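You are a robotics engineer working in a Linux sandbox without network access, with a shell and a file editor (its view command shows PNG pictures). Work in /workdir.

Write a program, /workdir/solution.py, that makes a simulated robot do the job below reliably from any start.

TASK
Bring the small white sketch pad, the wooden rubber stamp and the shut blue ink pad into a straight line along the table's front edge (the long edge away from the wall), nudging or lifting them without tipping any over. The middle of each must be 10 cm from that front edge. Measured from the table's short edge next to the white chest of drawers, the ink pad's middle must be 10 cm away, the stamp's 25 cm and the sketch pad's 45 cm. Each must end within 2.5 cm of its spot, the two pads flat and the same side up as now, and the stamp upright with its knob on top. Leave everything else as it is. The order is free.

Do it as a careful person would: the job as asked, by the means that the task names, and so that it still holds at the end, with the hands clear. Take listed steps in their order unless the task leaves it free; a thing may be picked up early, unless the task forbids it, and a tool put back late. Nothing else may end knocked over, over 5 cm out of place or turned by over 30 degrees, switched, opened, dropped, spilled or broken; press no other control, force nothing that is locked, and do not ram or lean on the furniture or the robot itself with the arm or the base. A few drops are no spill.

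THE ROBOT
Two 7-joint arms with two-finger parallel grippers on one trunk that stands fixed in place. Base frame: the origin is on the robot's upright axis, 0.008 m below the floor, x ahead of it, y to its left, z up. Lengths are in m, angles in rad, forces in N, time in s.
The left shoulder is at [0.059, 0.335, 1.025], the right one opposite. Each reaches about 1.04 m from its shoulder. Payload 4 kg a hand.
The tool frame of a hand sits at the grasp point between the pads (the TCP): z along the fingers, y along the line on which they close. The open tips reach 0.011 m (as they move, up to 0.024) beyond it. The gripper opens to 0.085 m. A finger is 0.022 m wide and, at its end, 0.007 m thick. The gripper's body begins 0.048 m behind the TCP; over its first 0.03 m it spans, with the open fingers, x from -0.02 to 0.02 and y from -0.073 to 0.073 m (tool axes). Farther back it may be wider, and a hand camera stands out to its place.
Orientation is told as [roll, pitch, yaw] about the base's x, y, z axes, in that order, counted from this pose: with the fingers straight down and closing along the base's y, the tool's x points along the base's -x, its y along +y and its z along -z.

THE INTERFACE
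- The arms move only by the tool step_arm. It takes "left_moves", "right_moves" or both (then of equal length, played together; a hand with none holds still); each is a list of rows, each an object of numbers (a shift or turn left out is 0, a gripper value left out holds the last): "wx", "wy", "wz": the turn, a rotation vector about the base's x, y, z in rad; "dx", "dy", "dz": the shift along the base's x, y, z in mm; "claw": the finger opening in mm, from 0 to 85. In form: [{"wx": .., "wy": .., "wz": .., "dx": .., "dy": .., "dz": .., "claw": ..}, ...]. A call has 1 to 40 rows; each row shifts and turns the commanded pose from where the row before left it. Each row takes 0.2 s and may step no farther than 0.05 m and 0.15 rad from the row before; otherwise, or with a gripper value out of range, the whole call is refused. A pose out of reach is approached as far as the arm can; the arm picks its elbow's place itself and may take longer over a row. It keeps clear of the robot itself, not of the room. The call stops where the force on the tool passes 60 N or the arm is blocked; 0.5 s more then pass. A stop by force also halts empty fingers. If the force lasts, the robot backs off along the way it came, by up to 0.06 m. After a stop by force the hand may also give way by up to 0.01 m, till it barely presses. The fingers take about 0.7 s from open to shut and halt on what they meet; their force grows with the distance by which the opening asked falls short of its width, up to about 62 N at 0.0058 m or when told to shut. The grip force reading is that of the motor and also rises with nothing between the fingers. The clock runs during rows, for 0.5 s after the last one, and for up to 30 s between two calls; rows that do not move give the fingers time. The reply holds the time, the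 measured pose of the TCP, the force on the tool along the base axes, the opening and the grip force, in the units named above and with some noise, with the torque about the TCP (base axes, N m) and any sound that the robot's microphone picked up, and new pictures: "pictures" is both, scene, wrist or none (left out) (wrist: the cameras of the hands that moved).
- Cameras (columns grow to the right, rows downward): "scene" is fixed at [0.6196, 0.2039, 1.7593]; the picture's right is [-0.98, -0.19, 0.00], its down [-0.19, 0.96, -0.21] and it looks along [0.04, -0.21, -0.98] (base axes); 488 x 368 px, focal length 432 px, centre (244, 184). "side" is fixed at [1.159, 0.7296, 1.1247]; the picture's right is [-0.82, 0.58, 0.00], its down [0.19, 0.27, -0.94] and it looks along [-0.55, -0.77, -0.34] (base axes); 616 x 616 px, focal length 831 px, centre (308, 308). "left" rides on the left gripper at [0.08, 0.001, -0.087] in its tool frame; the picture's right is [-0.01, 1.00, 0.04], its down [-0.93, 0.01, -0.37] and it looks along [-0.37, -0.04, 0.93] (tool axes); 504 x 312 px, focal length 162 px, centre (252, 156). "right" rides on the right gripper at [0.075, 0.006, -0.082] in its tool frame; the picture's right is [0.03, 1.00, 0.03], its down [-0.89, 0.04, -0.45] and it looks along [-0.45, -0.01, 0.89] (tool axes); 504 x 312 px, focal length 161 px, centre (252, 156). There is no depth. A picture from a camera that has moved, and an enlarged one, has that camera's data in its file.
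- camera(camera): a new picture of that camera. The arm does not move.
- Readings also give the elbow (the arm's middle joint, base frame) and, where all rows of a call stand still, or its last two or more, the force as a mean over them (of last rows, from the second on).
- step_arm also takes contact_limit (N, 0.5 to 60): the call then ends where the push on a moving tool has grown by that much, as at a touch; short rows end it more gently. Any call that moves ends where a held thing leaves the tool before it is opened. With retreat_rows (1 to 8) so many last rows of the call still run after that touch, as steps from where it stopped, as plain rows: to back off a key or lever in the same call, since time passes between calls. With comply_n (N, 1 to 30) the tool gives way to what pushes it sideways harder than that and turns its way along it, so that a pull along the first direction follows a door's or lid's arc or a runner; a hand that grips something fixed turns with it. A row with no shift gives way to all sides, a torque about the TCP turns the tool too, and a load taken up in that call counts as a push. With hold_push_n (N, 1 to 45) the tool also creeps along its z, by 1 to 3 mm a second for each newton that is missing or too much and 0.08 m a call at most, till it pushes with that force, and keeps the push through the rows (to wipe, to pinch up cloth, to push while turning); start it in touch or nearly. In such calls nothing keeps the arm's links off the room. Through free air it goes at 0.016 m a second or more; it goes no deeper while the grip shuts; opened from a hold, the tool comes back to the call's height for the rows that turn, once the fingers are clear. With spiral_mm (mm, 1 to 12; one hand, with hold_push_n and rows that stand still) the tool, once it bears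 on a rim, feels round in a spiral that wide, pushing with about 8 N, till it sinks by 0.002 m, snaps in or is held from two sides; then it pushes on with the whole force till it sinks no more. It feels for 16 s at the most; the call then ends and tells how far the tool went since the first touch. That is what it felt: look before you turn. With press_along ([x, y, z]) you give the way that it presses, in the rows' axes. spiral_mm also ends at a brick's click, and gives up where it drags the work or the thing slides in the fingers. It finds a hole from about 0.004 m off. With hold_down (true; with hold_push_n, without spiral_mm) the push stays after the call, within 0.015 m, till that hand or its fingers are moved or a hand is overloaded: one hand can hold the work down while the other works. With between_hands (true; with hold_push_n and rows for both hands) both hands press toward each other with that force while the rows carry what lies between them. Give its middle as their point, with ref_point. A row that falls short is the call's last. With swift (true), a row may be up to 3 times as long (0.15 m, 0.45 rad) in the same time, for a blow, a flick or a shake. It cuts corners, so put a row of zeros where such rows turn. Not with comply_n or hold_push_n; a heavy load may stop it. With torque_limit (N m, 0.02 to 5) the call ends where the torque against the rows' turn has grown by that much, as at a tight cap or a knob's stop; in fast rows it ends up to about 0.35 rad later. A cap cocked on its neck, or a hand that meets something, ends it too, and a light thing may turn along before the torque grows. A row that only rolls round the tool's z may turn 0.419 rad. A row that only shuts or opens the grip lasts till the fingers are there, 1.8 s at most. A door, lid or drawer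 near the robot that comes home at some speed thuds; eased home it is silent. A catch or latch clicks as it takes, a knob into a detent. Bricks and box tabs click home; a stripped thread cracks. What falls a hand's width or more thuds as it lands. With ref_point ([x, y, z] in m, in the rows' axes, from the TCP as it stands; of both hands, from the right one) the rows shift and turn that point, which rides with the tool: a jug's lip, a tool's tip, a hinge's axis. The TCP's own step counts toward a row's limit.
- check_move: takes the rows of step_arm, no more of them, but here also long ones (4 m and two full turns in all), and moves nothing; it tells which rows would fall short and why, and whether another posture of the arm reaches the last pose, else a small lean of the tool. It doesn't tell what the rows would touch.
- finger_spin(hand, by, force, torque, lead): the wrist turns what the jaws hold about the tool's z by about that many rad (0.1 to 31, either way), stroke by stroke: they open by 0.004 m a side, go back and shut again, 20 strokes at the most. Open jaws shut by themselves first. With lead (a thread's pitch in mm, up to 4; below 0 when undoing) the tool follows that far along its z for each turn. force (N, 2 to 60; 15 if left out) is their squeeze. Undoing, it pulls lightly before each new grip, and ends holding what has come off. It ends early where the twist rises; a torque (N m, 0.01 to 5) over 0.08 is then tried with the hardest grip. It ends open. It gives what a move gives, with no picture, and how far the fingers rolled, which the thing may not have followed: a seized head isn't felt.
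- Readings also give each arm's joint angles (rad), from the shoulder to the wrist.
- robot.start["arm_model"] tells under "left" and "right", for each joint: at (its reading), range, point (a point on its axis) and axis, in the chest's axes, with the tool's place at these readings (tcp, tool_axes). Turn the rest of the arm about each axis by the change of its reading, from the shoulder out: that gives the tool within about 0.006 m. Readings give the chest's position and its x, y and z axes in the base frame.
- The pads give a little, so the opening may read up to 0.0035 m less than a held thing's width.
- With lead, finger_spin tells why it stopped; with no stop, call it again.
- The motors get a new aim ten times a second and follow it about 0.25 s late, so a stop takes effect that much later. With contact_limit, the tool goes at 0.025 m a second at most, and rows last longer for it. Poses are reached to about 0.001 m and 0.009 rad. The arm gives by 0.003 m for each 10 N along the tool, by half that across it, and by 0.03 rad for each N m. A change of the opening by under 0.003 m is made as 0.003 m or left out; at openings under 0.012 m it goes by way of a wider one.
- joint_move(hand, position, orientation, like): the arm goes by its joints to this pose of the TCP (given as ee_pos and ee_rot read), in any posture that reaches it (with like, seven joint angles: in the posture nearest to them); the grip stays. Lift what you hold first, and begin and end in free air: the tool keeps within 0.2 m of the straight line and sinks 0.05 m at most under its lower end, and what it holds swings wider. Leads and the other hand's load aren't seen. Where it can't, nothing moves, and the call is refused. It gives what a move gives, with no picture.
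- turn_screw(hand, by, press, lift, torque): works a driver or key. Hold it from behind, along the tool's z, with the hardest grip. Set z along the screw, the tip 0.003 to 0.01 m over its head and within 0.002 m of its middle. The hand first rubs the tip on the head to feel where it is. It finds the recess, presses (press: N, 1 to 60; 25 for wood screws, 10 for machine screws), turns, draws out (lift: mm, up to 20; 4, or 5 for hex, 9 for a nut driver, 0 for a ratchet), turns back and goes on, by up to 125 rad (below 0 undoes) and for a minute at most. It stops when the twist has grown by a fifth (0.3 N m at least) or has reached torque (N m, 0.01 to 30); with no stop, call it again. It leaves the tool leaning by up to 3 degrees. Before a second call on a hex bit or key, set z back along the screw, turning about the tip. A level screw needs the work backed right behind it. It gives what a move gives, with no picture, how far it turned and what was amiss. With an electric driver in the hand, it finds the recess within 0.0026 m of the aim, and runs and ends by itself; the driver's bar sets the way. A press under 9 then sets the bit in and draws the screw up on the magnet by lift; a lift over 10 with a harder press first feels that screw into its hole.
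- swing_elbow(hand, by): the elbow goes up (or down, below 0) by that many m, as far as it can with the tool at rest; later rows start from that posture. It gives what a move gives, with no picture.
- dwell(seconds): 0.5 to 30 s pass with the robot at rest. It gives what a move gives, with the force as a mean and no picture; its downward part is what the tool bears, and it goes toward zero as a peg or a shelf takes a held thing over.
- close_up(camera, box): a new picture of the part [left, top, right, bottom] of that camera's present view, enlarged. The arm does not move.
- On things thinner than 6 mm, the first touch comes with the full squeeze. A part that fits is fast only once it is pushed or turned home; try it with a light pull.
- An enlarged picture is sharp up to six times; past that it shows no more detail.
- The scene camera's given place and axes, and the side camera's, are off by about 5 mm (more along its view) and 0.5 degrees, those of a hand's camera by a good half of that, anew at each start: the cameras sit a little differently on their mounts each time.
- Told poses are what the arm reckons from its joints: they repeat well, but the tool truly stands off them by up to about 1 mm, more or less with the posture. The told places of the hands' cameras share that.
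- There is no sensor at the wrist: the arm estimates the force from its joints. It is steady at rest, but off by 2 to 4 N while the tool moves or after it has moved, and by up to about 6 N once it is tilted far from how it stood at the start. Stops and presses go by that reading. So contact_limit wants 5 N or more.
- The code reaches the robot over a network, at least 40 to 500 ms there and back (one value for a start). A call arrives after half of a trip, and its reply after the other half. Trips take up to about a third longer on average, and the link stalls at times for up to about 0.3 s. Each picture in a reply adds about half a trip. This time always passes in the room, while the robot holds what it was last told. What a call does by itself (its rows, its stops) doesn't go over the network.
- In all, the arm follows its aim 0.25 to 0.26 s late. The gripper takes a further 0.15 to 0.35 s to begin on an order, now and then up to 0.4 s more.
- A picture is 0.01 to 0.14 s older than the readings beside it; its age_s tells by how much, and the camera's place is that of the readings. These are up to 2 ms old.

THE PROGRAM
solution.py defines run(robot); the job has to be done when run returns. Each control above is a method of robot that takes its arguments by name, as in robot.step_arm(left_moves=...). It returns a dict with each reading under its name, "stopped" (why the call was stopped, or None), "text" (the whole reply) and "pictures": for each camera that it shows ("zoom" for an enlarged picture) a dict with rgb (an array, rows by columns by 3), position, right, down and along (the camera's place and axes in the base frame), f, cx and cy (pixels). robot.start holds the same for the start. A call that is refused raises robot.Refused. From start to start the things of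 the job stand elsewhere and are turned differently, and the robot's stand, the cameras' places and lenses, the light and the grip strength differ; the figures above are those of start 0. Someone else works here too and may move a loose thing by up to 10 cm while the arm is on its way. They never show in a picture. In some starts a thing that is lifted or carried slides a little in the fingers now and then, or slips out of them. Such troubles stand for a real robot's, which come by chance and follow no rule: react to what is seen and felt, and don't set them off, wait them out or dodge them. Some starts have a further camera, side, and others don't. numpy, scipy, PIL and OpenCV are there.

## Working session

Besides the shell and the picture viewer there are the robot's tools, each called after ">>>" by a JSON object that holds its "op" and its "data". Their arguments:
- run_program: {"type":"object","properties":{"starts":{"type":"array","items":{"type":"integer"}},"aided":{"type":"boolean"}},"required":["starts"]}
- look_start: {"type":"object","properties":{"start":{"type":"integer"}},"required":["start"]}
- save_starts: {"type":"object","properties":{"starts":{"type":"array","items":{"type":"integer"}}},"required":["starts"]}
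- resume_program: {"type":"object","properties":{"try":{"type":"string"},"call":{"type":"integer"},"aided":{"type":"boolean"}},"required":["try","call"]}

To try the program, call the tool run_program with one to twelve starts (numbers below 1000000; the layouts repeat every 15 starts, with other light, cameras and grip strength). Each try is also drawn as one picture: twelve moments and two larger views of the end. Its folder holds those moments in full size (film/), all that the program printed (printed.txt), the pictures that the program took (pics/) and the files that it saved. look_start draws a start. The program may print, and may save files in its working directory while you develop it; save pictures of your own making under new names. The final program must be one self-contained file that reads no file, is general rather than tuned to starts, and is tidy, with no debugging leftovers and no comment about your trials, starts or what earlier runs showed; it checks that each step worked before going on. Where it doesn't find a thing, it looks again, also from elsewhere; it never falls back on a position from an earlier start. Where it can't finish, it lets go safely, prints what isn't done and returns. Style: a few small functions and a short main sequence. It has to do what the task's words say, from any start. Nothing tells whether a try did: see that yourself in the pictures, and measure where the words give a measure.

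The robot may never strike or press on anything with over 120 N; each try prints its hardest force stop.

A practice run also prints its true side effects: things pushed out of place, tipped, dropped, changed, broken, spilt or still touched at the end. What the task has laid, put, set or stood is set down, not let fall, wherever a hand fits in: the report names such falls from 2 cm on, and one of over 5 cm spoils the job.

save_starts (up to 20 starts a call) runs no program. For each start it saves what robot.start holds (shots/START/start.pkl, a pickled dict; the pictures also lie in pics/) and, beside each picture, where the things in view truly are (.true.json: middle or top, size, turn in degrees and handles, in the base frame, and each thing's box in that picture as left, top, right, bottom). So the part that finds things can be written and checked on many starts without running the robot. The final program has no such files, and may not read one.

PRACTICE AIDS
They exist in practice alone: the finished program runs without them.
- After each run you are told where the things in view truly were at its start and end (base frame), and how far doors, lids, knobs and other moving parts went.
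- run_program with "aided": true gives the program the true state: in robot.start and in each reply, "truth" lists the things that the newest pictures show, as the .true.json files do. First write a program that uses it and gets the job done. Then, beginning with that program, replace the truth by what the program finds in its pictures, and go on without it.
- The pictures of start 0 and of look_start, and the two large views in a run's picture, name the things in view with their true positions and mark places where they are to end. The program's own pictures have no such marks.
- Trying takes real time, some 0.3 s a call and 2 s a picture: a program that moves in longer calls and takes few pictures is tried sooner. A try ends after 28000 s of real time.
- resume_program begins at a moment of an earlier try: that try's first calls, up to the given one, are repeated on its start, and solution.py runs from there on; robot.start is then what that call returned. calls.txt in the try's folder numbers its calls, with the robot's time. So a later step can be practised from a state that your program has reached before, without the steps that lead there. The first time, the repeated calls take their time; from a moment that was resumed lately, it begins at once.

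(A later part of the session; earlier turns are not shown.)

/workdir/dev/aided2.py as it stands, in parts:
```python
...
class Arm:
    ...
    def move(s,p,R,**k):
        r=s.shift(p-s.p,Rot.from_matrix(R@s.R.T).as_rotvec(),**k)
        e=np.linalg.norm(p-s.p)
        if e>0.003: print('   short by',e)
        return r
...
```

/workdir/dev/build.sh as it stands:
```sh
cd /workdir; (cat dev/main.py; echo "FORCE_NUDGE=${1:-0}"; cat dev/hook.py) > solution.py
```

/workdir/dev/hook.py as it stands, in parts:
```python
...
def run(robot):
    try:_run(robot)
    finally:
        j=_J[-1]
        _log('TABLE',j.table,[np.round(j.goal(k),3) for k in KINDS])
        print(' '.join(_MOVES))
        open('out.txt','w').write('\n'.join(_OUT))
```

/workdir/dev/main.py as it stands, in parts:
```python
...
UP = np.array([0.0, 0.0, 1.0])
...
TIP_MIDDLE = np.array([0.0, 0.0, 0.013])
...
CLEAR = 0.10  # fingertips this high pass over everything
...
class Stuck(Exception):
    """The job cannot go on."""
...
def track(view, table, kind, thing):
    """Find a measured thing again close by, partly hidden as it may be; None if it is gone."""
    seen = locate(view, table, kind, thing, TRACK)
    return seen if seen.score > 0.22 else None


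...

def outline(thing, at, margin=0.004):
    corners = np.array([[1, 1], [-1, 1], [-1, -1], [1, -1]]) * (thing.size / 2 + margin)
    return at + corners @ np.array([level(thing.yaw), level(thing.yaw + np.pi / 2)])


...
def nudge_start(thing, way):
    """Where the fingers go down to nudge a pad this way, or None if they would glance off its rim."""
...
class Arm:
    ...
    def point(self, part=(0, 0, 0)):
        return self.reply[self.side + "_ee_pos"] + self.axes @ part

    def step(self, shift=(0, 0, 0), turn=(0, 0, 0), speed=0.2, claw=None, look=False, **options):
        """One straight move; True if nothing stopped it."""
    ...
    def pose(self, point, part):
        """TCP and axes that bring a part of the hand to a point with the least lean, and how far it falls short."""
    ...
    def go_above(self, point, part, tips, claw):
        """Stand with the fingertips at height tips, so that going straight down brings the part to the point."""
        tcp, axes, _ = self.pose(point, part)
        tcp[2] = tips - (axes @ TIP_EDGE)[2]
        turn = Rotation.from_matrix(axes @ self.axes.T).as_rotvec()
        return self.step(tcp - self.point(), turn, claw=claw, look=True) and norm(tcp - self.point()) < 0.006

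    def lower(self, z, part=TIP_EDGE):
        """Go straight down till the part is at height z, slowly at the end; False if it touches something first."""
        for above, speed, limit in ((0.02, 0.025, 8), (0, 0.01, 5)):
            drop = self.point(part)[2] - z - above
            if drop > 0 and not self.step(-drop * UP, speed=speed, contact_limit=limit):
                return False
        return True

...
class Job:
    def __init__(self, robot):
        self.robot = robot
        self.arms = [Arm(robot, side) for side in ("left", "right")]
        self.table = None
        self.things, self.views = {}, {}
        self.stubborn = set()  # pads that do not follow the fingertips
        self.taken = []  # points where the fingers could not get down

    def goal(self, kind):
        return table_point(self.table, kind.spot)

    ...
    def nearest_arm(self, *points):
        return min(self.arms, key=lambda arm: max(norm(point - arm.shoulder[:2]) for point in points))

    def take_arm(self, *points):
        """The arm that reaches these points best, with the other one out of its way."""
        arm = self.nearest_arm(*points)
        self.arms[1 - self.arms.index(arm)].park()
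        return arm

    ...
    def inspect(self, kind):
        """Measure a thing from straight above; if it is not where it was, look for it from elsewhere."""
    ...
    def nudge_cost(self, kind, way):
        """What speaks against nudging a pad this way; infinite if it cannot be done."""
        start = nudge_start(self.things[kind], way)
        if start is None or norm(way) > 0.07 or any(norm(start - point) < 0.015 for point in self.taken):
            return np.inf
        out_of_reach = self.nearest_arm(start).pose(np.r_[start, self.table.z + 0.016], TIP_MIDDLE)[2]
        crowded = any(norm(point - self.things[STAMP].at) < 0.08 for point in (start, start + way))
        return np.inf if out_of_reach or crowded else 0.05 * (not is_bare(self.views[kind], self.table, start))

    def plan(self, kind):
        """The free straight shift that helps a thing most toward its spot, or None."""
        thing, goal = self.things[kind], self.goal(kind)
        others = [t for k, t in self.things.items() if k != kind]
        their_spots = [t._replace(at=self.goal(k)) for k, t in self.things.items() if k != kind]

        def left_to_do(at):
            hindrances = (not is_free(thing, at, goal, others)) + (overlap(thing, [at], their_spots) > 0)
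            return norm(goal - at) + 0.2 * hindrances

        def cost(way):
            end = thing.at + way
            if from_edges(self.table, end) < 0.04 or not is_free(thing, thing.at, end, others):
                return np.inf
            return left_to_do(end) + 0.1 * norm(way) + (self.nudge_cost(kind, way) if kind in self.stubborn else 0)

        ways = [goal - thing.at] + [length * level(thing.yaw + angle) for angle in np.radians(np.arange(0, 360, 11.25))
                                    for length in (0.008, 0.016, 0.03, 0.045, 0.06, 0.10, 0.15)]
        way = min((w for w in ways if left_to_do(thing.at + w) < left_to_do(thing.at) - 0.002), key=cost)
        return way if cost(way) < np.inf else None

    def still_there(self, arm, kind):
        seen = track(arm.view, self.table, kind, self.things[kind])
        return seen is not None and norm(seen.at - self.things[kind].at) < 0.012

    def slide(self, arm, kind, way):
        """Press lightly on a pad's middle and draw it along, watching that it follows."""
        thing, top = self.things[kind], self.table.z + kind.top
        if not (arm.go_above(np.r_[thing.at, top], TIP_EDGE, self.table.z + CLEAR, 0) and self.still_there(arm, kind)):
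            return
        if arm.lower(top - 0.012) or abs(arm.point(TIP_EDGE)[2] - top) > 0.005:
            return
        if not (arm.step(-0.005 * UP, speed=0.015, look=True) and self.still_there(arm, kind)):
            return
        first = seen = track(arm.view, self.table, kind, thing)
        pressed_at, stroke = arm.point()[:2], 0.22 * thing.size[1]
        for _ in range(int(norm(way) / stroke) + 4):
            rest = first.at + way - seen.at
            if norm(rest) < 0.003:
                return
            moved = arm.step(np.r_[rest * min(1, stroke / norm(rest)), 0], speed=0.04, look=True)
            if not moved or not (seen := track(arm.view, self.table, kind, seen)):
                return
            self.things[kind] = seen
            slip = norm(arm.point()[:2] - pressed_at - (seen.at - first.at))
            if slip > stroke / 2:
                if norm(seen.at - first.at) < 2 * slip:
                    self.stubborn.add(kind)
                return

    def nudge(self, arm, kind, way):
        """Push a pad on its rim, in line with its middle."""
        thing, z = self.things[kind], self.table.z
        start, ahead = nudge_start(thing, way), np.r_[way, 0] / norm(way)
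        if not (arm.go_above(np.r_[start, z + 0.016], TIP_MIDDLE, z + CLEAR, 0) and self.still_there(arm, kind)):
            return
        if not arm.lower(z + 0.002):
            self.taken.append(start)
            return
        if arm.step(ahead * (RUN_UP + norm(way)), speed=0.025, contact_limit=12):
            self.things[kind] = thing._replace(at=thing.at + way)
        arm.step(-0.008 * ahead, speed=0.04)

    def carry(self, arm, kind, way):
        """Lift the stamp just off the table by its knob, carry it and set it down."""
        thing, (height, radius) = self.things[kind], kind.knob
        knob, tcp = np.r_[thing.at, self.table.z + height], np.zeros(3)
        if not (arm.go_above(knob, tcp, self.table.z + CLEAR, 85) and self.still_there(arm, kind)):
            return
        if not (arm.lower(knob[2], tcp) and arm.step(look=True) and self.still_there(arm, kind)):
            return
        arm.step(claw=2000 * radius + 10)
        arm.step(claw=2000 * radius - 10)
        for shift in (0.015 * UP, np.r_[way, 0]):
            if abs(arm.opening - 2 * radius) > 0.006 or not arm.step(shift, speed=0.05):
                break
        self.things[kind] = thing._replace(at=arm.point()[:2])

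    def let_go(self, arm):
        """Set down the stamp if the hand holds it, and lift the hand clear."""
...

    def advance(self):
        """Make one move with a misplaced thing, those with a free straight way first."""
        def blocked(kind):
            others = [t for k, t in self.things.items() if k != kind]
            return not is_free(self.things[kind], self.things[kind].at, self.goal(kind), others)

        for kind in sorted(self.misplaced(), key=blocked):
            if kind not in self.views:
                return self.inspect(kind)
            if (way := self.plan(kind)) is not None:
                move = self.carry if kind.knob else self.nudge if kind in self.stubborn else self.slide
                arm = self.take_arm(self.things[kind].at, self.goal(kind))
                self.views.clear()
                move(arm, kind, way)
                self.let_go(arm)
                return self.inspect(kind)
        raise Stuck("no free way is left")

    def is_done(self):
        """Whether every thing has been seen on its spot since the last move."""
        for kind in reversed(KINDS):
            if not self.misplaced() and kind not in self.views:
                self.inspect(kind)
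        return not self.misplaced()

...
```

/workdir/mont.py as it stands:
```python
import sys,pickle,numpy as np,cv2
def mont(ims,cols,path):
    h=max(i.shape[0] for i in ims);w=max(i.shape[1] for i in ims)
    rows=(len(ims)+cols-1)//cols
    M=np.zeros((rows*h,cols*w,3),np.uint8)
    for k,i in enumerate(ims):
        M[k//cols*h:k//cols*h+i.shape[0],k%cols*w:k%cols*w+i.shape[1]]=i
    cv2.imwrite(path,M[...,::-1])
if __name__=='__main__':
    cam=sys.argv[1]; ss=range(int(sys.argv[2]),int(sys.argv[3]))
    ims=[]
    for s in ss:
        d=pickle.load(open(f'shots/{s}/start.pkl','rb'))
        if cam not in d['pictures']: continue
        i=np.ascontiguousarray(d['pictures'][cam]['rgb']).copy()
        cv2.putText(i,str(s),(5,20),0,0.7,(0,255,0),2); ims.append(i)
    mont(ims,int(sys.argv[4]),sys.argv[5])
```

```bash
cd /workdir; sed -n '15,62p' runs/006_start4/out.txt | cut -c1-135
```

```text
   search rubber stamp sc 0.14 at [ 0.631 -0.039] yaw 18 size [54. 30.]
   t=36.3 r [ 66  81 -84] tip [ 0.4632 -0.0085  0.846 ] lean 0.30 F [-0.5, 1.2, -0.5] w 0.0 
   t=41.3 r [  0   0 -98] tip [ 0.4626 -0.0085  0.7481] lean 0.29 F [0.9, 0.0, 0.9] w 0.0 
   t=42.7 r [  0   0 -20] tip [ 0.4627 -0.0083  0.7465] lean 0.30 F [0.2, 0.6, 2.2] w 0.0 stopped in row 3 (right hand): the force on t
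   t=44.7 r [  0   0 100] tip [ 0.4628 -0.0081  0.8463] lean 0.30 F [-0.8, 1.3, 2.2] w 0.0 
   t=47.7 r [ -26 -329  182] tip [ 0.4363 -0.3356  1.0281] lean 0.30 F [0.5, 0.2, 1.1] w 0.0 
   t=50.7 l [ 234 -182 -142] tip [0.6695 0.1542 0.8867] lean 0.30 F [0.7, 0.5, -1.5] w 0.0852 
   search sketch pad sc 0.73 at [0.723 0.134] yaw -17 size [152. 107.]
SLIDE sketch pad [-0.002  0.07 ]
   t=54.3 l [ 54 -20 -40] tip [0.7239 0.1342 0.8461] lean 0.30 F [-0.2, 0.9, -0.2] w 0.0 
   track sketch pad sc 0.60 at [0.722 0.134] yaw -18 size [152. 107.]
   t=58.8 l [  0   0 -83] tip [0.7243 0.1344 0.7629] lean 0.30 F [0.0, 1.5, 0.0] w 0.0 
   t=61.2 l [  0   0 -19] tip [0.7244 0.1341 0.7557] lean 0.30 F [0.4, 0.7, 0.5] w 0.0 stopped in row 8 (left hand): the force on the t
   t=62.8 l [ 0  0 -5] tip [0.7247 0.134  0.7556] lean 0.30 F [-0.6, 1.3, 6.7] w 0.0 
   track sketch pad sc 0.35 at [0.722 0.133] yaw -17 size [152. 107.]
   track sketch pad sc 0.35 at [0.722 0.133] yaw -17 size [152. 107.]
   t=65.1 l [-1 24  0] tip [0.7242 0.1541 0.7555] lean 0.31 F [0.3, -4.1, 3.8] w 0.0 
   track sketch pad sc 0.36 at [0.722 0.133] yaw -17 size [152. 107.]
   t=67.1 l [ 0  0 91] tip [0.7226 0.1581 0.8414] lean 0.30 F [-0.2, 0.1, -1.1] w 0.0 
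   t=68.8 l [-53  -4  45] tip [0.6691 0.1533 0.8862] lean 0.30 F [0.0, -0.2, -1.7] w 0.0848 
   search sketch pad sc 0.72 at [0.723 0.134] yaw -17 size [152. 107.]
NUDGE sketch pad [-0.002  0.069]
   t=72.1 l [ 50 -99 -40] tip [0.7191 0.0545 0.8467] lean 0.30 F [0.6, 1.9, -0.9] w 0.0 
   track sketch pad sc 0.44 at [0.723 0.136] yaw -18 size [152. 107.]
   t=76.4 l [  0   0 -78] tip [0.7194 0.0549 0.7681] lean 0.30 F [0.1, 0.1, 0.1] w 0.0 
   t=79.2 l [  0   0 -20] tip [0.7192 0.0546 0.748 ] lean 0.30 F [1.5, -0.5, -0.5] w 0.0 
   t=83.4 l [-2 83  0] tip [0.7174 0.1379 0.7489] lean 0.30 F [0.8, -2.0, -1.1] w 0.0 
   t=84.4 l [ 0 -8  0] tip [0.7183 0.1306 0.7482] lean 0.30 F [0.8, -0.7, -0.7] w 0.0 
   t=86.2 l [ 0  0 98] tip [0.7174 0.1298 0.8469] lean 0.30 F [0.2, -1.1, -1.3] w 0.0 
   t=88.0 l [-50  90  40] tip [0.6673 0.2196 0.887 ] lean 0.30 F [0.5, 0.5, -0.6] w 0.0852 
   search sketch pad sc 0.72 at [0.733 0.197] yaw -15 size [152. 107.]
NUDGE sketch pad [-0.012  0.007]
   t=91.7 l [149 -74 -40] tip [0.8158 0.1455 0.8461] lean 0.30 F [-0.8, 0.6, -0.2] w 0.0 
   track sketch pad sc 0.30 at [0.73  0.199] yaw -16 size [152. 107.]
   t=96.0 l [  0   0 -78] tip [0.8154 0.1455 0.7686] lean 0.30 F [1.4, -0.3, -0.4] w 0.0 
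   t=99.0 l [  0   0 -20] tip [0.816  0.1454 0.7504] lean 0.30 F [-0.4, -0.5, -0.4] w 0.0 
   t=101.1 l [-24  14   0] tip [0.7915 0.1591 0.7506] lean 0.30 F [1.5, -2.0, -0.4] w 0.0 
   t=102.1 l [ 7 -4  0] tip [0.7973 0.1558 0.7492] lean 0.30 F [0.3, -0.5, -1.7] w 0.0 
   t=103.9 l [ 0  0 97] tip [0.7984 0.1557 0.8468] lean 0.30 F [-0.1, -0.1, -1.7] w 0.0 
   t=106.1 l [-132   64   40] tip [0.6664 0.2191 0.8874] lean 0.30 F [1.2, 0.0, -0.8] w 0.0852 
   search sketch pad sc 0.71 at [0.727 0.2  ] yaw -15 size [152. 107.]
   t=110.0 l [-230  117  141] tip [0.4361 0.3358 1.0281] lean 0.30 F [-0.2, 0.6, -1.7] w 0.0852 
   t=112.5 r [  48  162 -142] tip [ 0.4839 -0.174   0.8848] lean 0.30 F [1.2, 1.5, 1.2] w 0.0848 
   search ink pad sc 0.56 at [ 0.535 -0.155] yaw 77 size [109.  69.]
SLIDE ink pad [-0.048  0.098]
   t=115.7 r [ 51  19 -38] tip [ 0.5346 -0.1546  0.8478] lean 0.29 F [0.7, 0.0, 1.4] w 0.0 
   track ink pad sc 0.49 at [ 0.535 -0.154] yaw 77 size [109.  69.]
   t=120.0 r [  0   0 -77] tip [ 0.535  -0.1551  0.7707] lean 0.29 F [0.5, 1.5, 0.7] w 0.0 
```

View /workdir/runs/006_start12/film.png

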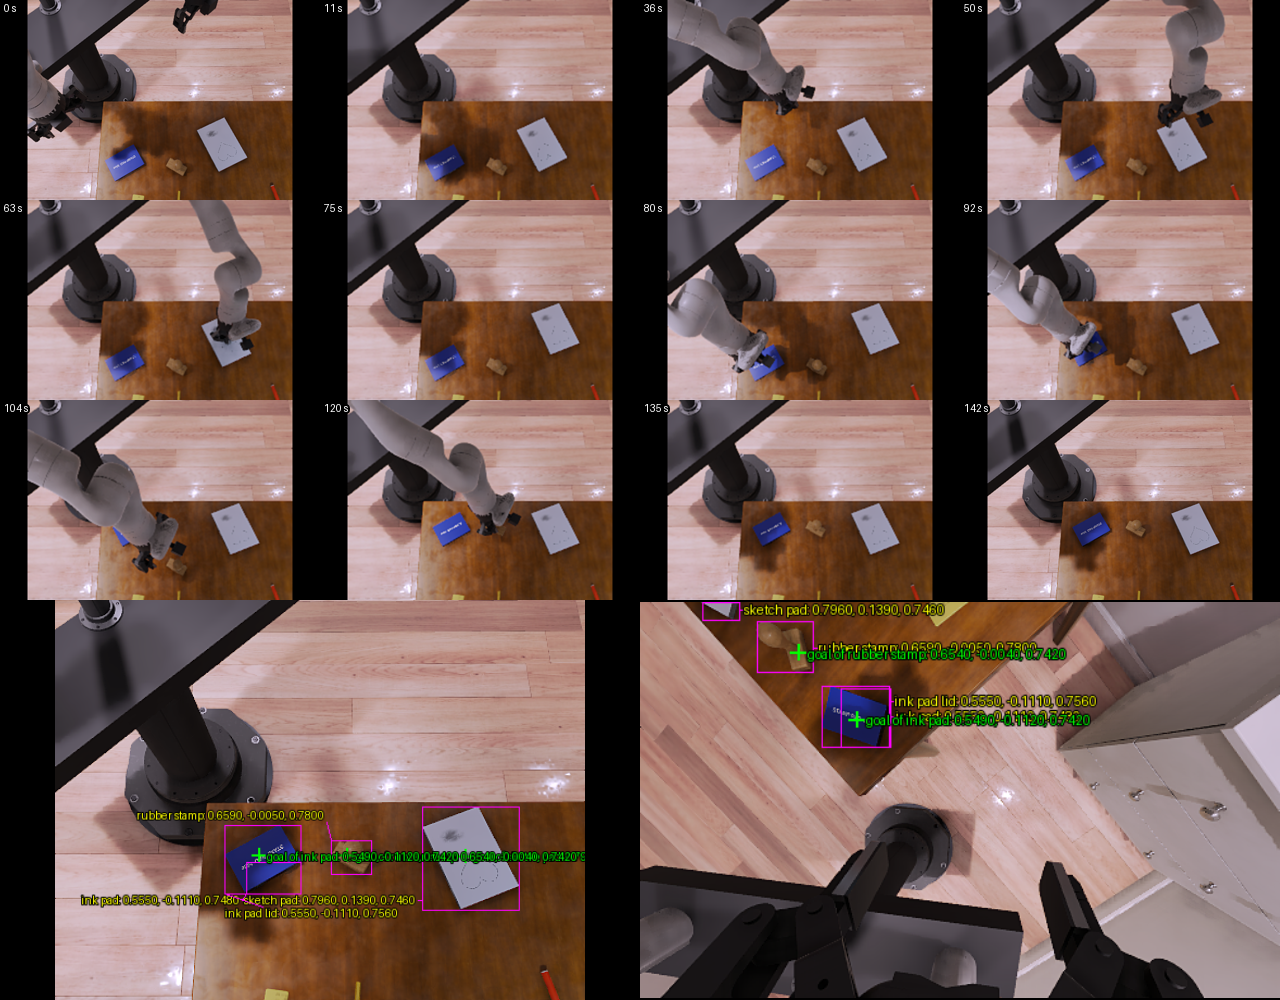

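```bash
cd /workdir; ls runs/006_start12 runs; sed -i 's/^14:\[/12:[(0.549,-0.112),(0.654,-0.004),(0.794,0.140)],14:[/' dev/data.py; sh dev/build.sh 1
```

```text
runs:
002_start0
003_start1
003_start14
003_start2
003_start3
004_start10
004_start11
004_start4
004_start5
004_start6
004_start7
004_start8
004_start9
005_start4
006_start0
006_start12
006_start4

runs/006_start12:
calls.txt
film
film.png
out.txt
pics
printed.txt
solution.py
```

>>> {"op": "run_program", "data": {"starts": [15,20,21,29,25,28]}}

```text
start 15: the program ran to its end; ended at 304 s after 101 calls; force stops 0; side effects: none; picture: runs/007_start15/film.png
truly, at the start (base frame, m): sketch pad middle [0.936, 0.199, 0.775], turned -108.0 degrees; table front strip top [1.038, 0.369, 0.771], turned -133.0 degrees; rubber stamp middle [0.788, -0.074, 0.81], turned -163.0 degrees; ink pad middle [0.655, -0.205, 0.778], turned -103.0 degrees; ink pad lid middle [0.655, -0.205, 0.786], turned to -0.0 degrees (shut 0.0, open 178.0)
truly, at the end (base frame, m): sketch pad middle [0.891, 0.113, 0.775], turned -110.0 degrees; table front strip top [1.038, 0.369, 0.771], turned -133.0 degrees; rubber stamp middle [0.788, -0.074, 0.81], turned -163.0 degrees; ink pad middle [0.655, -0.205, 0.778], turned -103.0 degrees; ink pad lid middle [0.655, -0.205, 0.786], turned to -0.0 degrees (shut 0.0, open 178.0)
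truly, parts that move: ink pad lid turns from 0 (shut) to 178 (open) degrees: -0 at the start, -0 to -0 on the way, -0 at the end; notebook cover turns from 0 (shut) to 182 (open) degrees: 181.6 at the start, 181.6 to 181.6 on the way, 181.6 at the end
Not done: the sketch pad is not known to be on its spot.
Not done: the ink pad is not known to be on its spot.
Not done: the rubber stamp is not known to be on its spot.
nu:ske nu:ske nu:ske nu:ske nu:ske nu:ske nu:ske nu:ske nu:ske nu:ske nu:ske nu:ske nu:ske nu:ske nu:ske nu:ske nu:ske nu:ske nu:ske nu:ske nu:ske nu:ske nu:ske nu:ske nu:ske nu:ske nu:ske nu:ske nu:ske nu:ske nu:ske nu:ske nu:ske nu:ske nu:ske nu:ske nu:ske nu:ske nu:ske

start 20: the program ran to its end; ended at 218 s after 76 calls; force stops 0; side effects: none; picture: runs/007_start20/film.png
truly, at the start (base frame, m): sketch pad middle [0.77, 0.156, 0.766], turned -107.0 degrees; table front strip top [0.957, 0.423, 0.762], turned -132.0 degrees; rubber stamp middle [0.714, 0.012, 0.801], turned -162.0 degrees; ink pad middle [0.547, -0.156, 0.769], turned -102.0 degrees; ink pad lid middle [0.547, -0.156, 0.777], turned to -0.0 degrees (shut 0.0, open 178.0); graphite pencil middle [0.813, -0.131, 0.765], turned -48.0 degrees; ruler middle [0.822, -0.328, 0.763], turned -72.0 degrees
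truly, at the end (base frame, m): sketch pad middle [0.735, 0.209, 0.766], turned -109.0 degrees; table front strip top [0.957, 0.423, 0.762], turned -132.0 degrees; rubber stamp middle [0.601, 0.066, 0.801], turned -162.0 degrees; ink pad middle [0.499, -0.048, 0.769], turned -98.0 degrees; ink pad lid middle [0.499, -0.048, 0.777], turned to -0.0 degrees (shut 0.0, open 178.0)
truly, parts that move: ink pad lid turns from 0 (shut) to 178 (open) degrees: -0 at the start, -0 to -0 on the way, -0 at the end
nu:ske nu:ske nu:ink nu:ink nu:ink ca:rub nu:ink

start 21: the program ran to its end; ended at 256 s after 89 calls; force stops 0; side effects: none; picture: runs/007_start21/film.png
truly, at the start (base frame, m): sketch pad middle [0.885, 0.316, 0.77], turned -103.0 degrees; table front strip top [0.96, 0.503, 0.766], turned -128.0 degrees; rubber stamp middle [0.747, 0.048, 0.806], turned -158.0 degrees; ink pad middle [0.647, -0.054, 0.772], turned -98.0 degrees; ink pad lid middle [0.647, -0.054, 0.78], turned to -0.0 degrees (shut 0.0, open 178.0); ruler middle [0.847, -0.222, 0.767], turned -23.0 degrees; graphite pencil middle [0.854, -0.061, 0.769], turned -44.0 degrees
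truly, at the end (base frame, m): sketch pad middle [0.885, 0.316, 0.77], turned -103.0 degrees; table front strip top [0.96, 0.503, 0.766], turned -128.0 degrees; rubber stamp middle [0.747, 0.048, 0.806], turned -158.0 degrees; ink pad middle [0.647, -0.054, 0.772], turned -98.0 degrees; ink pad lid middle [0.647, -0.054, 0.78], turned to -0.0 degrees (shut 0.0, open 178.0)
truly, parts that move: ink pad lid turns from 0 (shut) to 178 (open) degrees: -0 at the start, -0 to -0 on the way, -0 at the end; notebook cover turns from 0 (shut) to 182 (open) degrees: 181.6 at the start, 181.6 to 181.6 on the way, 181.6 at the end; fourth green bubble slides from 0 (shut) to 7 (open) mm: 0 at the start, 0 to 0 on the way, 0 at the end
Not done: the sketch pad is not known to be on its spot.
Not done: the ink pad is not known to be on its spot.
Not done: the rubber stamp is not known to be on its spot.
nu:ske nu:ske nu:ske nu:ske nu:ske nu:ske nu:ske nu:ske nu:ske nu:ske nu:ske nu:ske nu:ske nu:ske nu:ske nu:ske nu:ske nu:ske nu:ske nu:ske nu:ske nu:ske nu:ske nu:ske nu:ske nu:ske nu:ske nu:ske nu:ske nu:ske nu:ske nu:ske nu:ske nu:ske nu:ske nu:ske nu:ske nu:ske nu:ske

start 29: the program ran to its end; ended at 330 s after 101 calls; force stops 0; side effects: none; picture: runs/007_start29/film.png
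truly, at the start (base frame, m): sketch pad middle [0.948, 0.146, 0.745], turned -115.0 degrees; table front strip top [1.04, 0.286, 0.74], turned -140.0 degrees; rubber stamp middle [0.831, -0.031, 0.779], turned -170.0 degrees; ink pad middle [0.62, -0.191, 0.747], turned -110.0 degrees; ink pad lid middle [0.62, -0.191, 0.754], turned to -0.0 degrees (shut 0.0, open 178.0); ruler middle [0.778, -0.423, 0.742], turned -34.0 degrees; graphite pencil middle [0.827, -0.226, 0.744], turned -56.0 degrees
truly, at the end (base frame, m): sketch pad middle [0.884, 0.066, 0.745], turned -117.0 degrees; table front strip top [1.04, 0.286, 0.74], turned -140.0 degrees; rubber stamp middle [0.831, -0.031, 0.779], turned -170.0 degrees; ink pad middle [0.62, -0.191, 0.747], turned -110.0 degrees; ink pad lid middle [0.62, -0.191, 0.754], turned to -0.0 degrees (shut 0.0, open 178.0)
truly, parts that move: ink pad lid turns from 0 (shut) to 178 (open) degrees: -0 at the start, -0 to -0 on the way, -0 at the end; notebook cover turns from 0 (shut) to 182 (open) degrees: 181.6 at the start, 181.6 to 181.6 on the way, 181.6 at the end
Not done: the sketch pad is not known to be on its spot.
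Not done: the ink pad is not known to be on its spot.
Not done: the rubber stamp is not known to be on its spot.
nu:ske nu:ske nu:ske nu:ske nu:ske nu:ske nu:ske nu:ske nu:ske nu:ske nu:ske nu:ske nu:ske nu:ske nu:ske nu:ske nu:ske nu:ske nu:ske nu:ske nu:ske nu:ske nu:ske nu:ske nu:ske nu:ske nu:ske nu:ske nu:ske nu:ske nu:ske nu:ske nu:ske nu:ske nu:ske nu:ske nu:ske nu:ske nu:ske

start 25: the program ran to its end; ended at 287 s after 100 calls; force stops 0; side effects: none; picture: runs/007_start25/film.png
truly, at the start (base frame, m): sketch pad middle [0.864, 0.254, 0.743], turned -108.0 degrees; table front strip top [0.934, 0.39, 0.738], turned -133.0 degrees; rubber stamp middle [0.679, 0.006, 0.777], turned -163.0 degrees; ink pad middle [0.607, -0.096, 0.745], turned -103.0 degrees; ink pad lid middle [0.607, -0.096, 0.752], turned to -0.0 degrees (shut 0.0, open 178.0); graphite pencil middle [0.788, -0.145, 0.742], turned -49.0 degrees; ruler middle [0.793, -0.345, 0.74], turned -25.0 degrees
truly, at the end (base frame, m): sketch pad middle [0.78, 0.215, 0.743], turned -108.0 degrees; table front strip top [0.934, 0.39, 0.738], turned -133.0 degrees; rubber stamp middle [0.679, 0.006, 0.777], turned -163.0 degrees; ink pad middle [0.607, -0.096, 0.745], turned -103.0 degrees; ink pad lid middle [0.607, -0.096, 0.752], turned to -0.0 degrees (shut 0.0, open 178.0)
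truly, parts that move: ink pad lid turns from 0 (shut) to 178 (open) degrees: -0 at the start, -0 to -0 on the way, -0 at the end; notebook cover turns from 0 (shut) to 182 (open) degrees: 181.6 at the start, 181.6 to 181.6 on the way, 181.6 at the end
Not done: the sketch pad is not known to be on its spot.
Not done: the ink pad is not known to be on its spot.
Not done: the rubber stamp is not known to be on its spot.
nu:ske nu:ske nu:ske nu:ske nu:ske nu:ske nu:ske nu:ske nu:ske nu:ske nu:ske nu:ske nu:ske nu:ske nu:ske nu:ske nu:ske nu:ske nu:ske nu:ske nu:ske nu:ske nu:ske nu:ske nu:ske nu:ske nu:ske nu:ske nu:ske nu:ske nu:ske nu:ske nu:ske nu:ske nu:ske nu:ske nu:ske nu:ske nu:ske

start 28: the program ran to its end; ended at 274 s after 96 calls; force stops 0; side effects: none; picture: runs/007_start28/film.png
truly, at the start (base frame, m): sketch pad middle [0.83, 0.097, 0.763], turned -108.0 degrees; table front strip top [0.995, 0.389, 0.758], turned -133.0 degrees; rubber stamp middle [0.728, -0.035, 0.797], turned -163.0 degrees; ink pad middle [0.653, -0.122, 0.765], turned -103.0 degrees; ink pad lid middle [0.653, -0.122, 0.773], turned to -0.0 degrees (shut 0.0, open 178.0); ruler middle [0.798, -0.307, 0.76], turned -20.0 degrees; graphite pencil middle [0.845, -0.154, 0.762], turned -49.0 degrees
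truly, at the end (base frame, m): sketch pad middle [0.831, 0.148, 0.763], turned -108.0 degrees; table front strip top [0.995, 0.389, 0.758], turned -133.0 degrees; rubber stamp middle [0.728, -0.035, 0.797], turned -163.0 degrees; ink pad middle [0.653, -0.122, 0.765], turned -103.0 degrees; ink pad lid middle [0.653, -0.122, 0.773], turned to -0.0 degrees (shut 0.0, open 178.0)
truly, parts that move: ink pad lid turns from 0 (shut) to 178 (open) degrees: -0 at the start, -0 to -0 on the way, -0 at the end
Not done: the sketch pad is not known to be on its spot.
Not done: the ink pad is not known to be on its spot.
Not done: the rubber stamp is not known to be on its spot.
nu:ske nu:ske nu:ske nu:ske nu:ske nu:ske nu:ske nu:ske nu:ske nu:ske nu:ske nu:ske nu:ske nu:ske nu:ske nu:ske nu:ske nu:ske nu:ske nu:ske nu:ske nu:ske nu:ske nu:ske nu:ske nu:ske nu:ske nu:ske nu:ske nu:ske nu:ske nu:ske nu:ske nu:ske nu:ske nu:ske nu:ske nu:ske nu:ske
```

```bash
cd /workdir; for s in 15 21 29 25 28; do echo == $s; grep -A2 NUDGE runs/007_start$s/out.txt | tail -3 | cut -c1-125; done; grep -E '^(NUDGE|CARRY)|search ink' runs/007_start20/out.txt | tail -12; python3 - <<'E'
import cv2,glob
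from mont import mont
ims=[cv2.imread(sorted(glob.glob(f'runs/007_start{s}/pics/*left.png'))[-2])[...,::-1] for s in(15,21,28)]
mont([cv2.resize(i,None,fx=.8,fy=.8) for i in ims],3,'m1.png')
E
```

```text
== 15
NUDGE sketch pad [-0.051  0.031]
   t=296.7 l [122 -60 -38] tip [0.9817 0.0607 0.8696] lean 0.86 F [1.4, 0.7, -1.0] w 0.0 
   track sketch pad sc 0.24 at [0.908 0.151] yaw -22 size [154. 109.]
== 21
NUDGE sketch pad [-0.059 -0.009]
   t=249.9 l [151  10 -44] tip [0.9923 0.3304 0.8651] lean 0.74 F [-1.3, 1.0, 2.2] w 0.0 
   track sketch pad sc 0.23 at [0.885 0.286] yaw -7 size [152. 109.]
== 29
NUDGE sketch pad [-0.047  0.037]
   t=321.4 l [107 -66 -41] tip [0.9661 0.0025 0.84  ] lean 0.88 F [-0.2, 1.0, -1.4] w 0.0 
   track sketch pad None
== 25
NUDGE sketch pad [-0.045 -0.004]
   t=281.4 l [151   4 -37] tip [0.8802 0.2215 0.8391] lean 0.37 F [0.8, -0.4, -0.3] w 0.0 
   track sketch pad sc 0.26 at [0.776 0.179] yaw -19 size [142. 101.]
== 28
NUDGE sketch pad [-0.055  0.041]
   t=267.6 l [132 -71 -42] tip [0.911  0.0844 0.8582] lean 0.58 F [-1.3, -0.1, -1.3] w 0.0 
   track sketch pad sc 0.24 at [0.858 0.136] yaw -15 size [149. 106.]
NUDGE sketch pad [0.01  0.036]
   search ink pad sc 0.62 at [ 0.551 -0.154] yaw 78 size [120.  78.]
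NUDGE ink pad [-0.049  0.034]
   search ink pad sc 0.60 at [ 0.5   -0.132] yaw 74 size [120.  78.]
NUDGE ink pad [0.005 0.06 ]
   search ink pad sc 0.66 at [ 0.507 -0.068] yaw 78 size [120.  78.]
NUDGE ink pad [-0.005  0.029]
   search ink pad sc 0.68 at [ 0.503 -0.037] yaw 83 size [120.  78.]
CARRY rubber stamp [-0.113  0.055]
   search ink pad sc 0.68 at [ 0.503 -0.037] yaw 83 size [120.  78.]
NUDGE ink pad [-0.001 -0.008]
   search ink pad sc 0.67 at [ 0.501 -0.046] yaw 82 size [120.  78.]
```

View /workdir/m1.png

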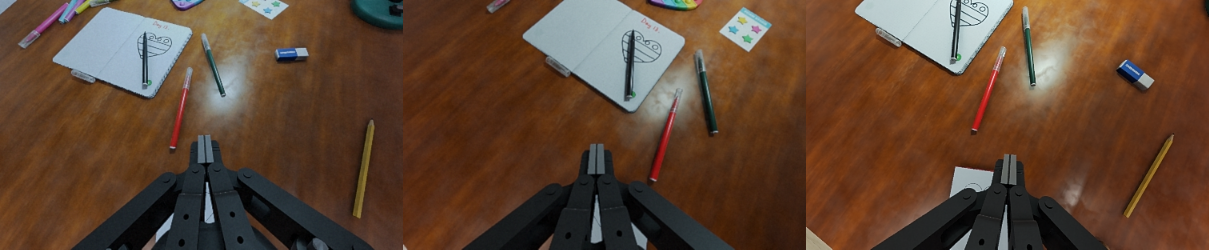

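```bash
cd /workdir; cat > dev/ed.py <<'E'
s=open('/workdir/dev/main.py').read()
def rep(a,b):
    global s
    assert s.count(a)==1,(a,s.count(a)); s=s.replace(a,b)
def between(a,b,t):
    global s
    i=s.index(a);j=s.index(b,i) if b else len(s);s=s[:i]+t+s[j:]
def save(): open('/workdir/dev/main.py','w').write(s)
E
cd dev; python3 - <<'E'
from ed import *
rep('''        if not (arm.go_above(np.r_[start, z + 0.016], TIP_MIDDLE, z + CLEAR, 0) and self.still_there(arm, kind)):
            return
        if not arm.lower(z + 0.002):
''','''        if not (arm.go_above(np.r_[start, z + 0.016], TIP_MIDDLE, z + CLEAR, 0) and arm.lower(z + 0.002)):
''')
rep('''            slip = norm(arm.point()[:2] - pressed_at - (seen.at - first.at))
            if slip > stroke / 2:
                if norm(seen.at - first.at) < 2 * slip:
                    self.stubborn.add(kind)
                return
''','''            if norm(arm.point()[:2] - pressed_at - (seen.at - first.at)) > stroke / 2:
                return
''')
rep('''        return seen is not None and norm(seen.at - self.things[kind].at) < 0.012''','''        return seen if seen and norm(seen.at - self.things[kind].at) < 0.012 else None''')
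rep('''        if not (arm.step(-0.005 * UP, speed=0.015, look=True) and self.still_there(arm, kind)):
            return
        first = seen = track(arm.view, self.table, kind, thing)
        pressed_at, stroke = arm.point()[:2], 0.22 * thing.size[1]
''','''        if not (arm.step(-0.005 * UP, speed=0.015, look=True) and (seen := self.still_there(arm, kind))):
            return
        first, pressed_at, stroke = seen, arm.point()[:2], 0.22 * thing.size[1]
''')
rep("# pads that do not follow the fingertips","# things that a move has left where they were")
rep("margin=0.004","margin=0.006")
rep("seen.score > 0.22","seen.score > 0.25")
rep('''            return left_to_do(end) + 0.1 * norm(way) + (self.nudge_cost(kind, way) if kind in self.stubborn else 0)''',
'''            return left_to_do(end) + 0.1 * norm(way) + (self.nudge_cost(kind, way) if move == self.nudge else 0)''')
rep("def plan(self, kind):","def plan(self, kind, move):")
rep('''        way = min((w for w in ways if left_to_do(thing.at + w) < left_to_do(thing.at) - 0.002), key=cost)
        return way if cost(way) < np.inf else None
''','''        helpful = [way for way in ways if left_to_do(thing.at + way) < left_to_do(thing.at) - 0.002]
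        return min((way for way in helpful if cost(way) < np.inf), key=cost, default=None)
''')
between("        if not (arm.go_above(knob, tcp","        arm.step(claw=2000 * radius + 10)",'''        if not (arm.go_above(knob, tcp, self.table.z + CLEAR, 85) and in_place()):
            return
        if not (arm.lower(knob[2], tcp) and arm.step(look=True) and in_place()):
            return
''')
rep('''        thing, (height, radius) = self.things[kind], kind.knob
''','''        def in_place():
            return kind in self.stubborn or self.still_there(arm, kind)

        thing, (height, radius) = self.things[kind], kind.knob
''')
between("            if (way := self.plan(kind)) is not None:","    def is_done",'''            move = self.carry if kind.knob else self.nudge if kind in self.stubborn else self.slide
            if (way := self.plan(kind, move)) is not None:
                return self.attempt(move, kind, way)
        if not self.stubborn:
            raise Stuck("no free way is left")
        self.stubborn.clear()

''')
rep('''    def advance(self):''','''    def attempt(self, move, kind, way):
        """Make a move, lift the hand and see from above what came of it."""
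        before = self.things[kind].at
        arm = self.take_arm(before, self.goal(kind))
        self.views.clear()
        move(arm, kind, way)
        self.let_go(arm)
        self.inspect(kind)
        if norm(self.things[kind].at - before) < min(norm(way) / 2, 0.025):
            self.stubborn.add(kind)

    def advance(self):''')
rep("self.nearest_arm(start).pose(","self.nearest_arm(thing.at, self.goal(kind)).pose(")
rep('''        start = nudge_start(self.things[kind], way)
''','''        thing = self.things[kind]
        start = nudge_start(thing, way)
''')
save()
E
sed -i "s/print(' '.join(_MOVES))/import itertools;print(' '.join(f'{k}x{len(list(g))}' for k,g in itertools.groupby(_MOVES)))/" hook.py; sh build.sh 1
```

```text
(no output)
```

>>> {"op": "run_program", "data": {"starts": [15,21,29,25,28]}}

```text
start 15: the program ran to its end; ended at 330 s after 118 calls; force stops 0; side effects: none; picture: runs/008_start15/film.png
truly, at the start (base frame, m): sketch pad middle [0.936, 0.199, 0.775], turned -108.0 degrees; table front strip top [1.038, 0.369, 0.771], turned -133.0 degrees; rubber stamp middle [0.788, -0.074, 0.81], turned -163.0 degrees; ink pad middle [0.655, -0.205, 0.778], turned -103.0 degrees; ink pad lid middle [0.655, -0.205, 0.786], turned to -0.0 degrees (shut 0.0, open 178.0)
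truly, at the end (base frame, m): sketch pad middle [0.815, 0.162, 0.775], turned -102.0 degrees; table front strip top [1.038, 0.369, 0.771], turned -133.0 degrees; rubber stamp middle [0.67, 0.012, 0.81], turned -163.0 degrees; ink pad middle [0.57, -0.094, 0.778], turned -106.0 degrees; ink pad lid middle [0.57, -0.094, 0.786], turned to -0.0 degrees (shut 0.0, open 178.0)
truly, parts that move: ink pad lid turns from 0 (shut) to 178 (open) degrees: -0 at the start, -0 to -0 on the way, -0 at the end; notebook cover turns from 0 (shut) to 182 (open) degrees: 181.6 at the start, 181.6 to 181.6 on the way, 181.6 at the end
nu:skex9 nu:inkx3 ca:rubx1

start 21: the program ran to its end; ended at 228 s after 88 calls; force stops 0; side effects: none; picture: runs/008_start21/film.png
truly, at the start (base frame, m): sketch pad middle [0.885, 0.316, 0.77], turned -103.0 degrees; table front strip top [0.96, 0.503, 0.766], turned -128.0 degrees; rubber stamp middle [0.747, 0.048, 0.806], turned -158.0 degrees; ink pad middle [0.647, -0.054, 0.772], turned -98.0 degrees; ink pad lid middle [0.647, -0.054, 0.78], turned to -0.0 degrees (shut 0.0, open 178.0); ruler middle [0.847, -0.222, 0.767], turned -23.0 degrees; graphite pencil middle [0.854, -0.061, 0.769], turned -44.0 degrees
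truly, at the end (base frame, m): sketch pad middle [0.749, 0.277, 0.77], turned -92.0 degrees; table front strip top [0.96, 0.503, 0.766], turned -128.0 degrees; rubber stamp middle [0.622, 0.116, 0.806], turned -158.0 degrees; ink pad middle [0.52, -0.009, 0.772], turned -96.0 degrees; ink pad lid middle [0.52, -0.009, 0.78], turned to -0.0 degrees (shut 0.0, open 178.0)
truly, parts that move: ink pad lid turns from 0 (shut) to 178 (open) degrees: -0 at the start, -0 to -0 on the way, -0 at the end; notebook cover turns from 0 (shut) to 182 (open) degrees: 181.6 at the start, 181.6 to 181.6 on the way, 181.6 at the end
nu:skex4 nu:inkx4 ca:rubx1

start 29: the program ran to its end; ended at 336 s after 116 calls; force stops 0; side effects: none; picture: runs/008_start29/film.png
truly, at the start (base frame, m): sketch pad middle [0.948, 0.146, 0.745], turned -115.0 degrees; table front strip top [1.04, 0.286, 0.74], turned -140.0 degrees; rubber stamp middle [0.831, -0.031, 0.779], turned -170.0 degrees; ink pad middle [0.62, -0.191, 0.747], turned -110.0 degrees; ink pad lid middle [0.62, -0.191, 0.754], turned to -0.0 degrees (shut 0.0, open 178.0); ruler middle [0.778, -0.423, 0.742], turned -34.0 degrees; graphite pencil middle [0.827, -0.226, 0.744], turned -56.0 degrees
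truly, at the end (base frame, m): sketch pad middle [0.814, 0.118, 0.745], turned -121.0 degrees; table front strip top [1.04, 0.286, 0.74], turned -140.0 degrees; rubber stamp middle [0.653, -0.008, 0.779], turned -170.0 degrees; ink pad middle [0.537, -0.1, 0.747], turned -102.0 degrees; ink pad lid middle [0.537, -0.1, 0.755], turned to -0.0 degrees (shut 0.0, open 178.0)
truly, parts that move: ink pad lid turns from 0 (shut) to 178 (open) degrees: -0 at the start, -0 to -0 on the way, -0 at the end; notebook cover turns from 0 (shut) to 182 (open) degrees: 181.6 at the start, 181.6 to 181.6 on the way, 181.6 at the end
nu:skex4 nu:inkx8 ca:rubx1

start 25: the program ran to its end; ended at 236 s after 90 calls; force stops 0; side effects: none; picture: runs/008_start25/film.png
truly, at the start (base frame, m): sketch pad middle [0.864, 0.254, 0.743], turned -108.0 degrees; table front strip top [0.934, 0.39, 0.738], turned -133.0 degrees; rubber stamp middle [0.679, 0.006, 0.777], turned -163.0 degrees; ink pad middle [0.607, -0.096, 0.745], turned -103.0 degrees; ink pad lid middle [0.607, -0.096, 0.752], turned to -0.0 degrees (shut 0.0, open 178.0); graphite pencil middle [0.788, -0.145, 0.742], turned -49.0 degrees; ruler middle [0.793, -0.345, 0.74], turned -25.0 degrees
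truly, at the end (base frame, m): sketch pad middle [0.729, 0.198, 0.743], turned -96.0 degrees; table front strip top [0.934, 0.39, 0.738], turned -133.0 degrees; rubber stamp middle [0.592, 0.05, 0.777], turned -163.0 degrees; ink pad middle [0.493, -0.057, 0.745], turned -100.0 degrees; ink pad lid middle [0.493, -0.057, 0.752], turned to -0.0 degrees (shut 0.0, open 178.0)
truly, parts that move: ink pad lid turns from 0 (shut) to 178 (open) degrees: -0 at the start, -0 to -0 on the way, -0 at the end; notebook cover turns from 0 (shut) to 182 (open) degrees: 181.6 at the start, 181.6 to 181.6 on the way, 181.6 at the end
nu:skex4 nu:inkx4 ca:rubx1

start 28: the program ran to its end; ended at 204 s after 76 calls; force stops 0; side effects: none; picture: runs/008_start28/film.png
truly, at the start (base frame, m): sketch pad middle [0.83, 0.097, 0.763], turned -108.0 degrees; table front strip top [0.995, 0.389, 0.758], turned -133.0 degrees; rubber stamp middle [0.728, -0.035, 0.797], turned -163.0 degrees; ink pad middle [0.653, -0.122, 0.765], turned -103.0 degrees; ink pad lid middle [0.653, -0.122, 0.773], turned to -0.0 degrees (shut 0.0, open 178.0); ruler middle [0.798, -0.307, 0.76], turned -20.0 degrees; graphite pencil middle [0.845, -0.154, 0.762], turned -49.0 degrees
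truly, at the end (base frame, m): sketch pad middle [0.777, 0.188, 0.763], turned -111.0 degrees; table front strip top [0.995, 0.389, 0.758], turned -133.0 degrees; rubber stamp middle [0.633, 0.039, 0.797], turned -166.0 degrees; ink pad middle [0.534, -0.078, 0.765], turned -103.0 degrees; ink pad lid middle [0.534, -0.078, 0.773], turned to -0.0 degrees (shut 0.0, open 178.0)
truly, parts that move: ink pad lid turns from 0 (shut) to 178 (open) degrees: -0 at the start, -0 to -0 on the way, -0 at the end
nu:skex3 nu:inkx3 ca:rubx1
```

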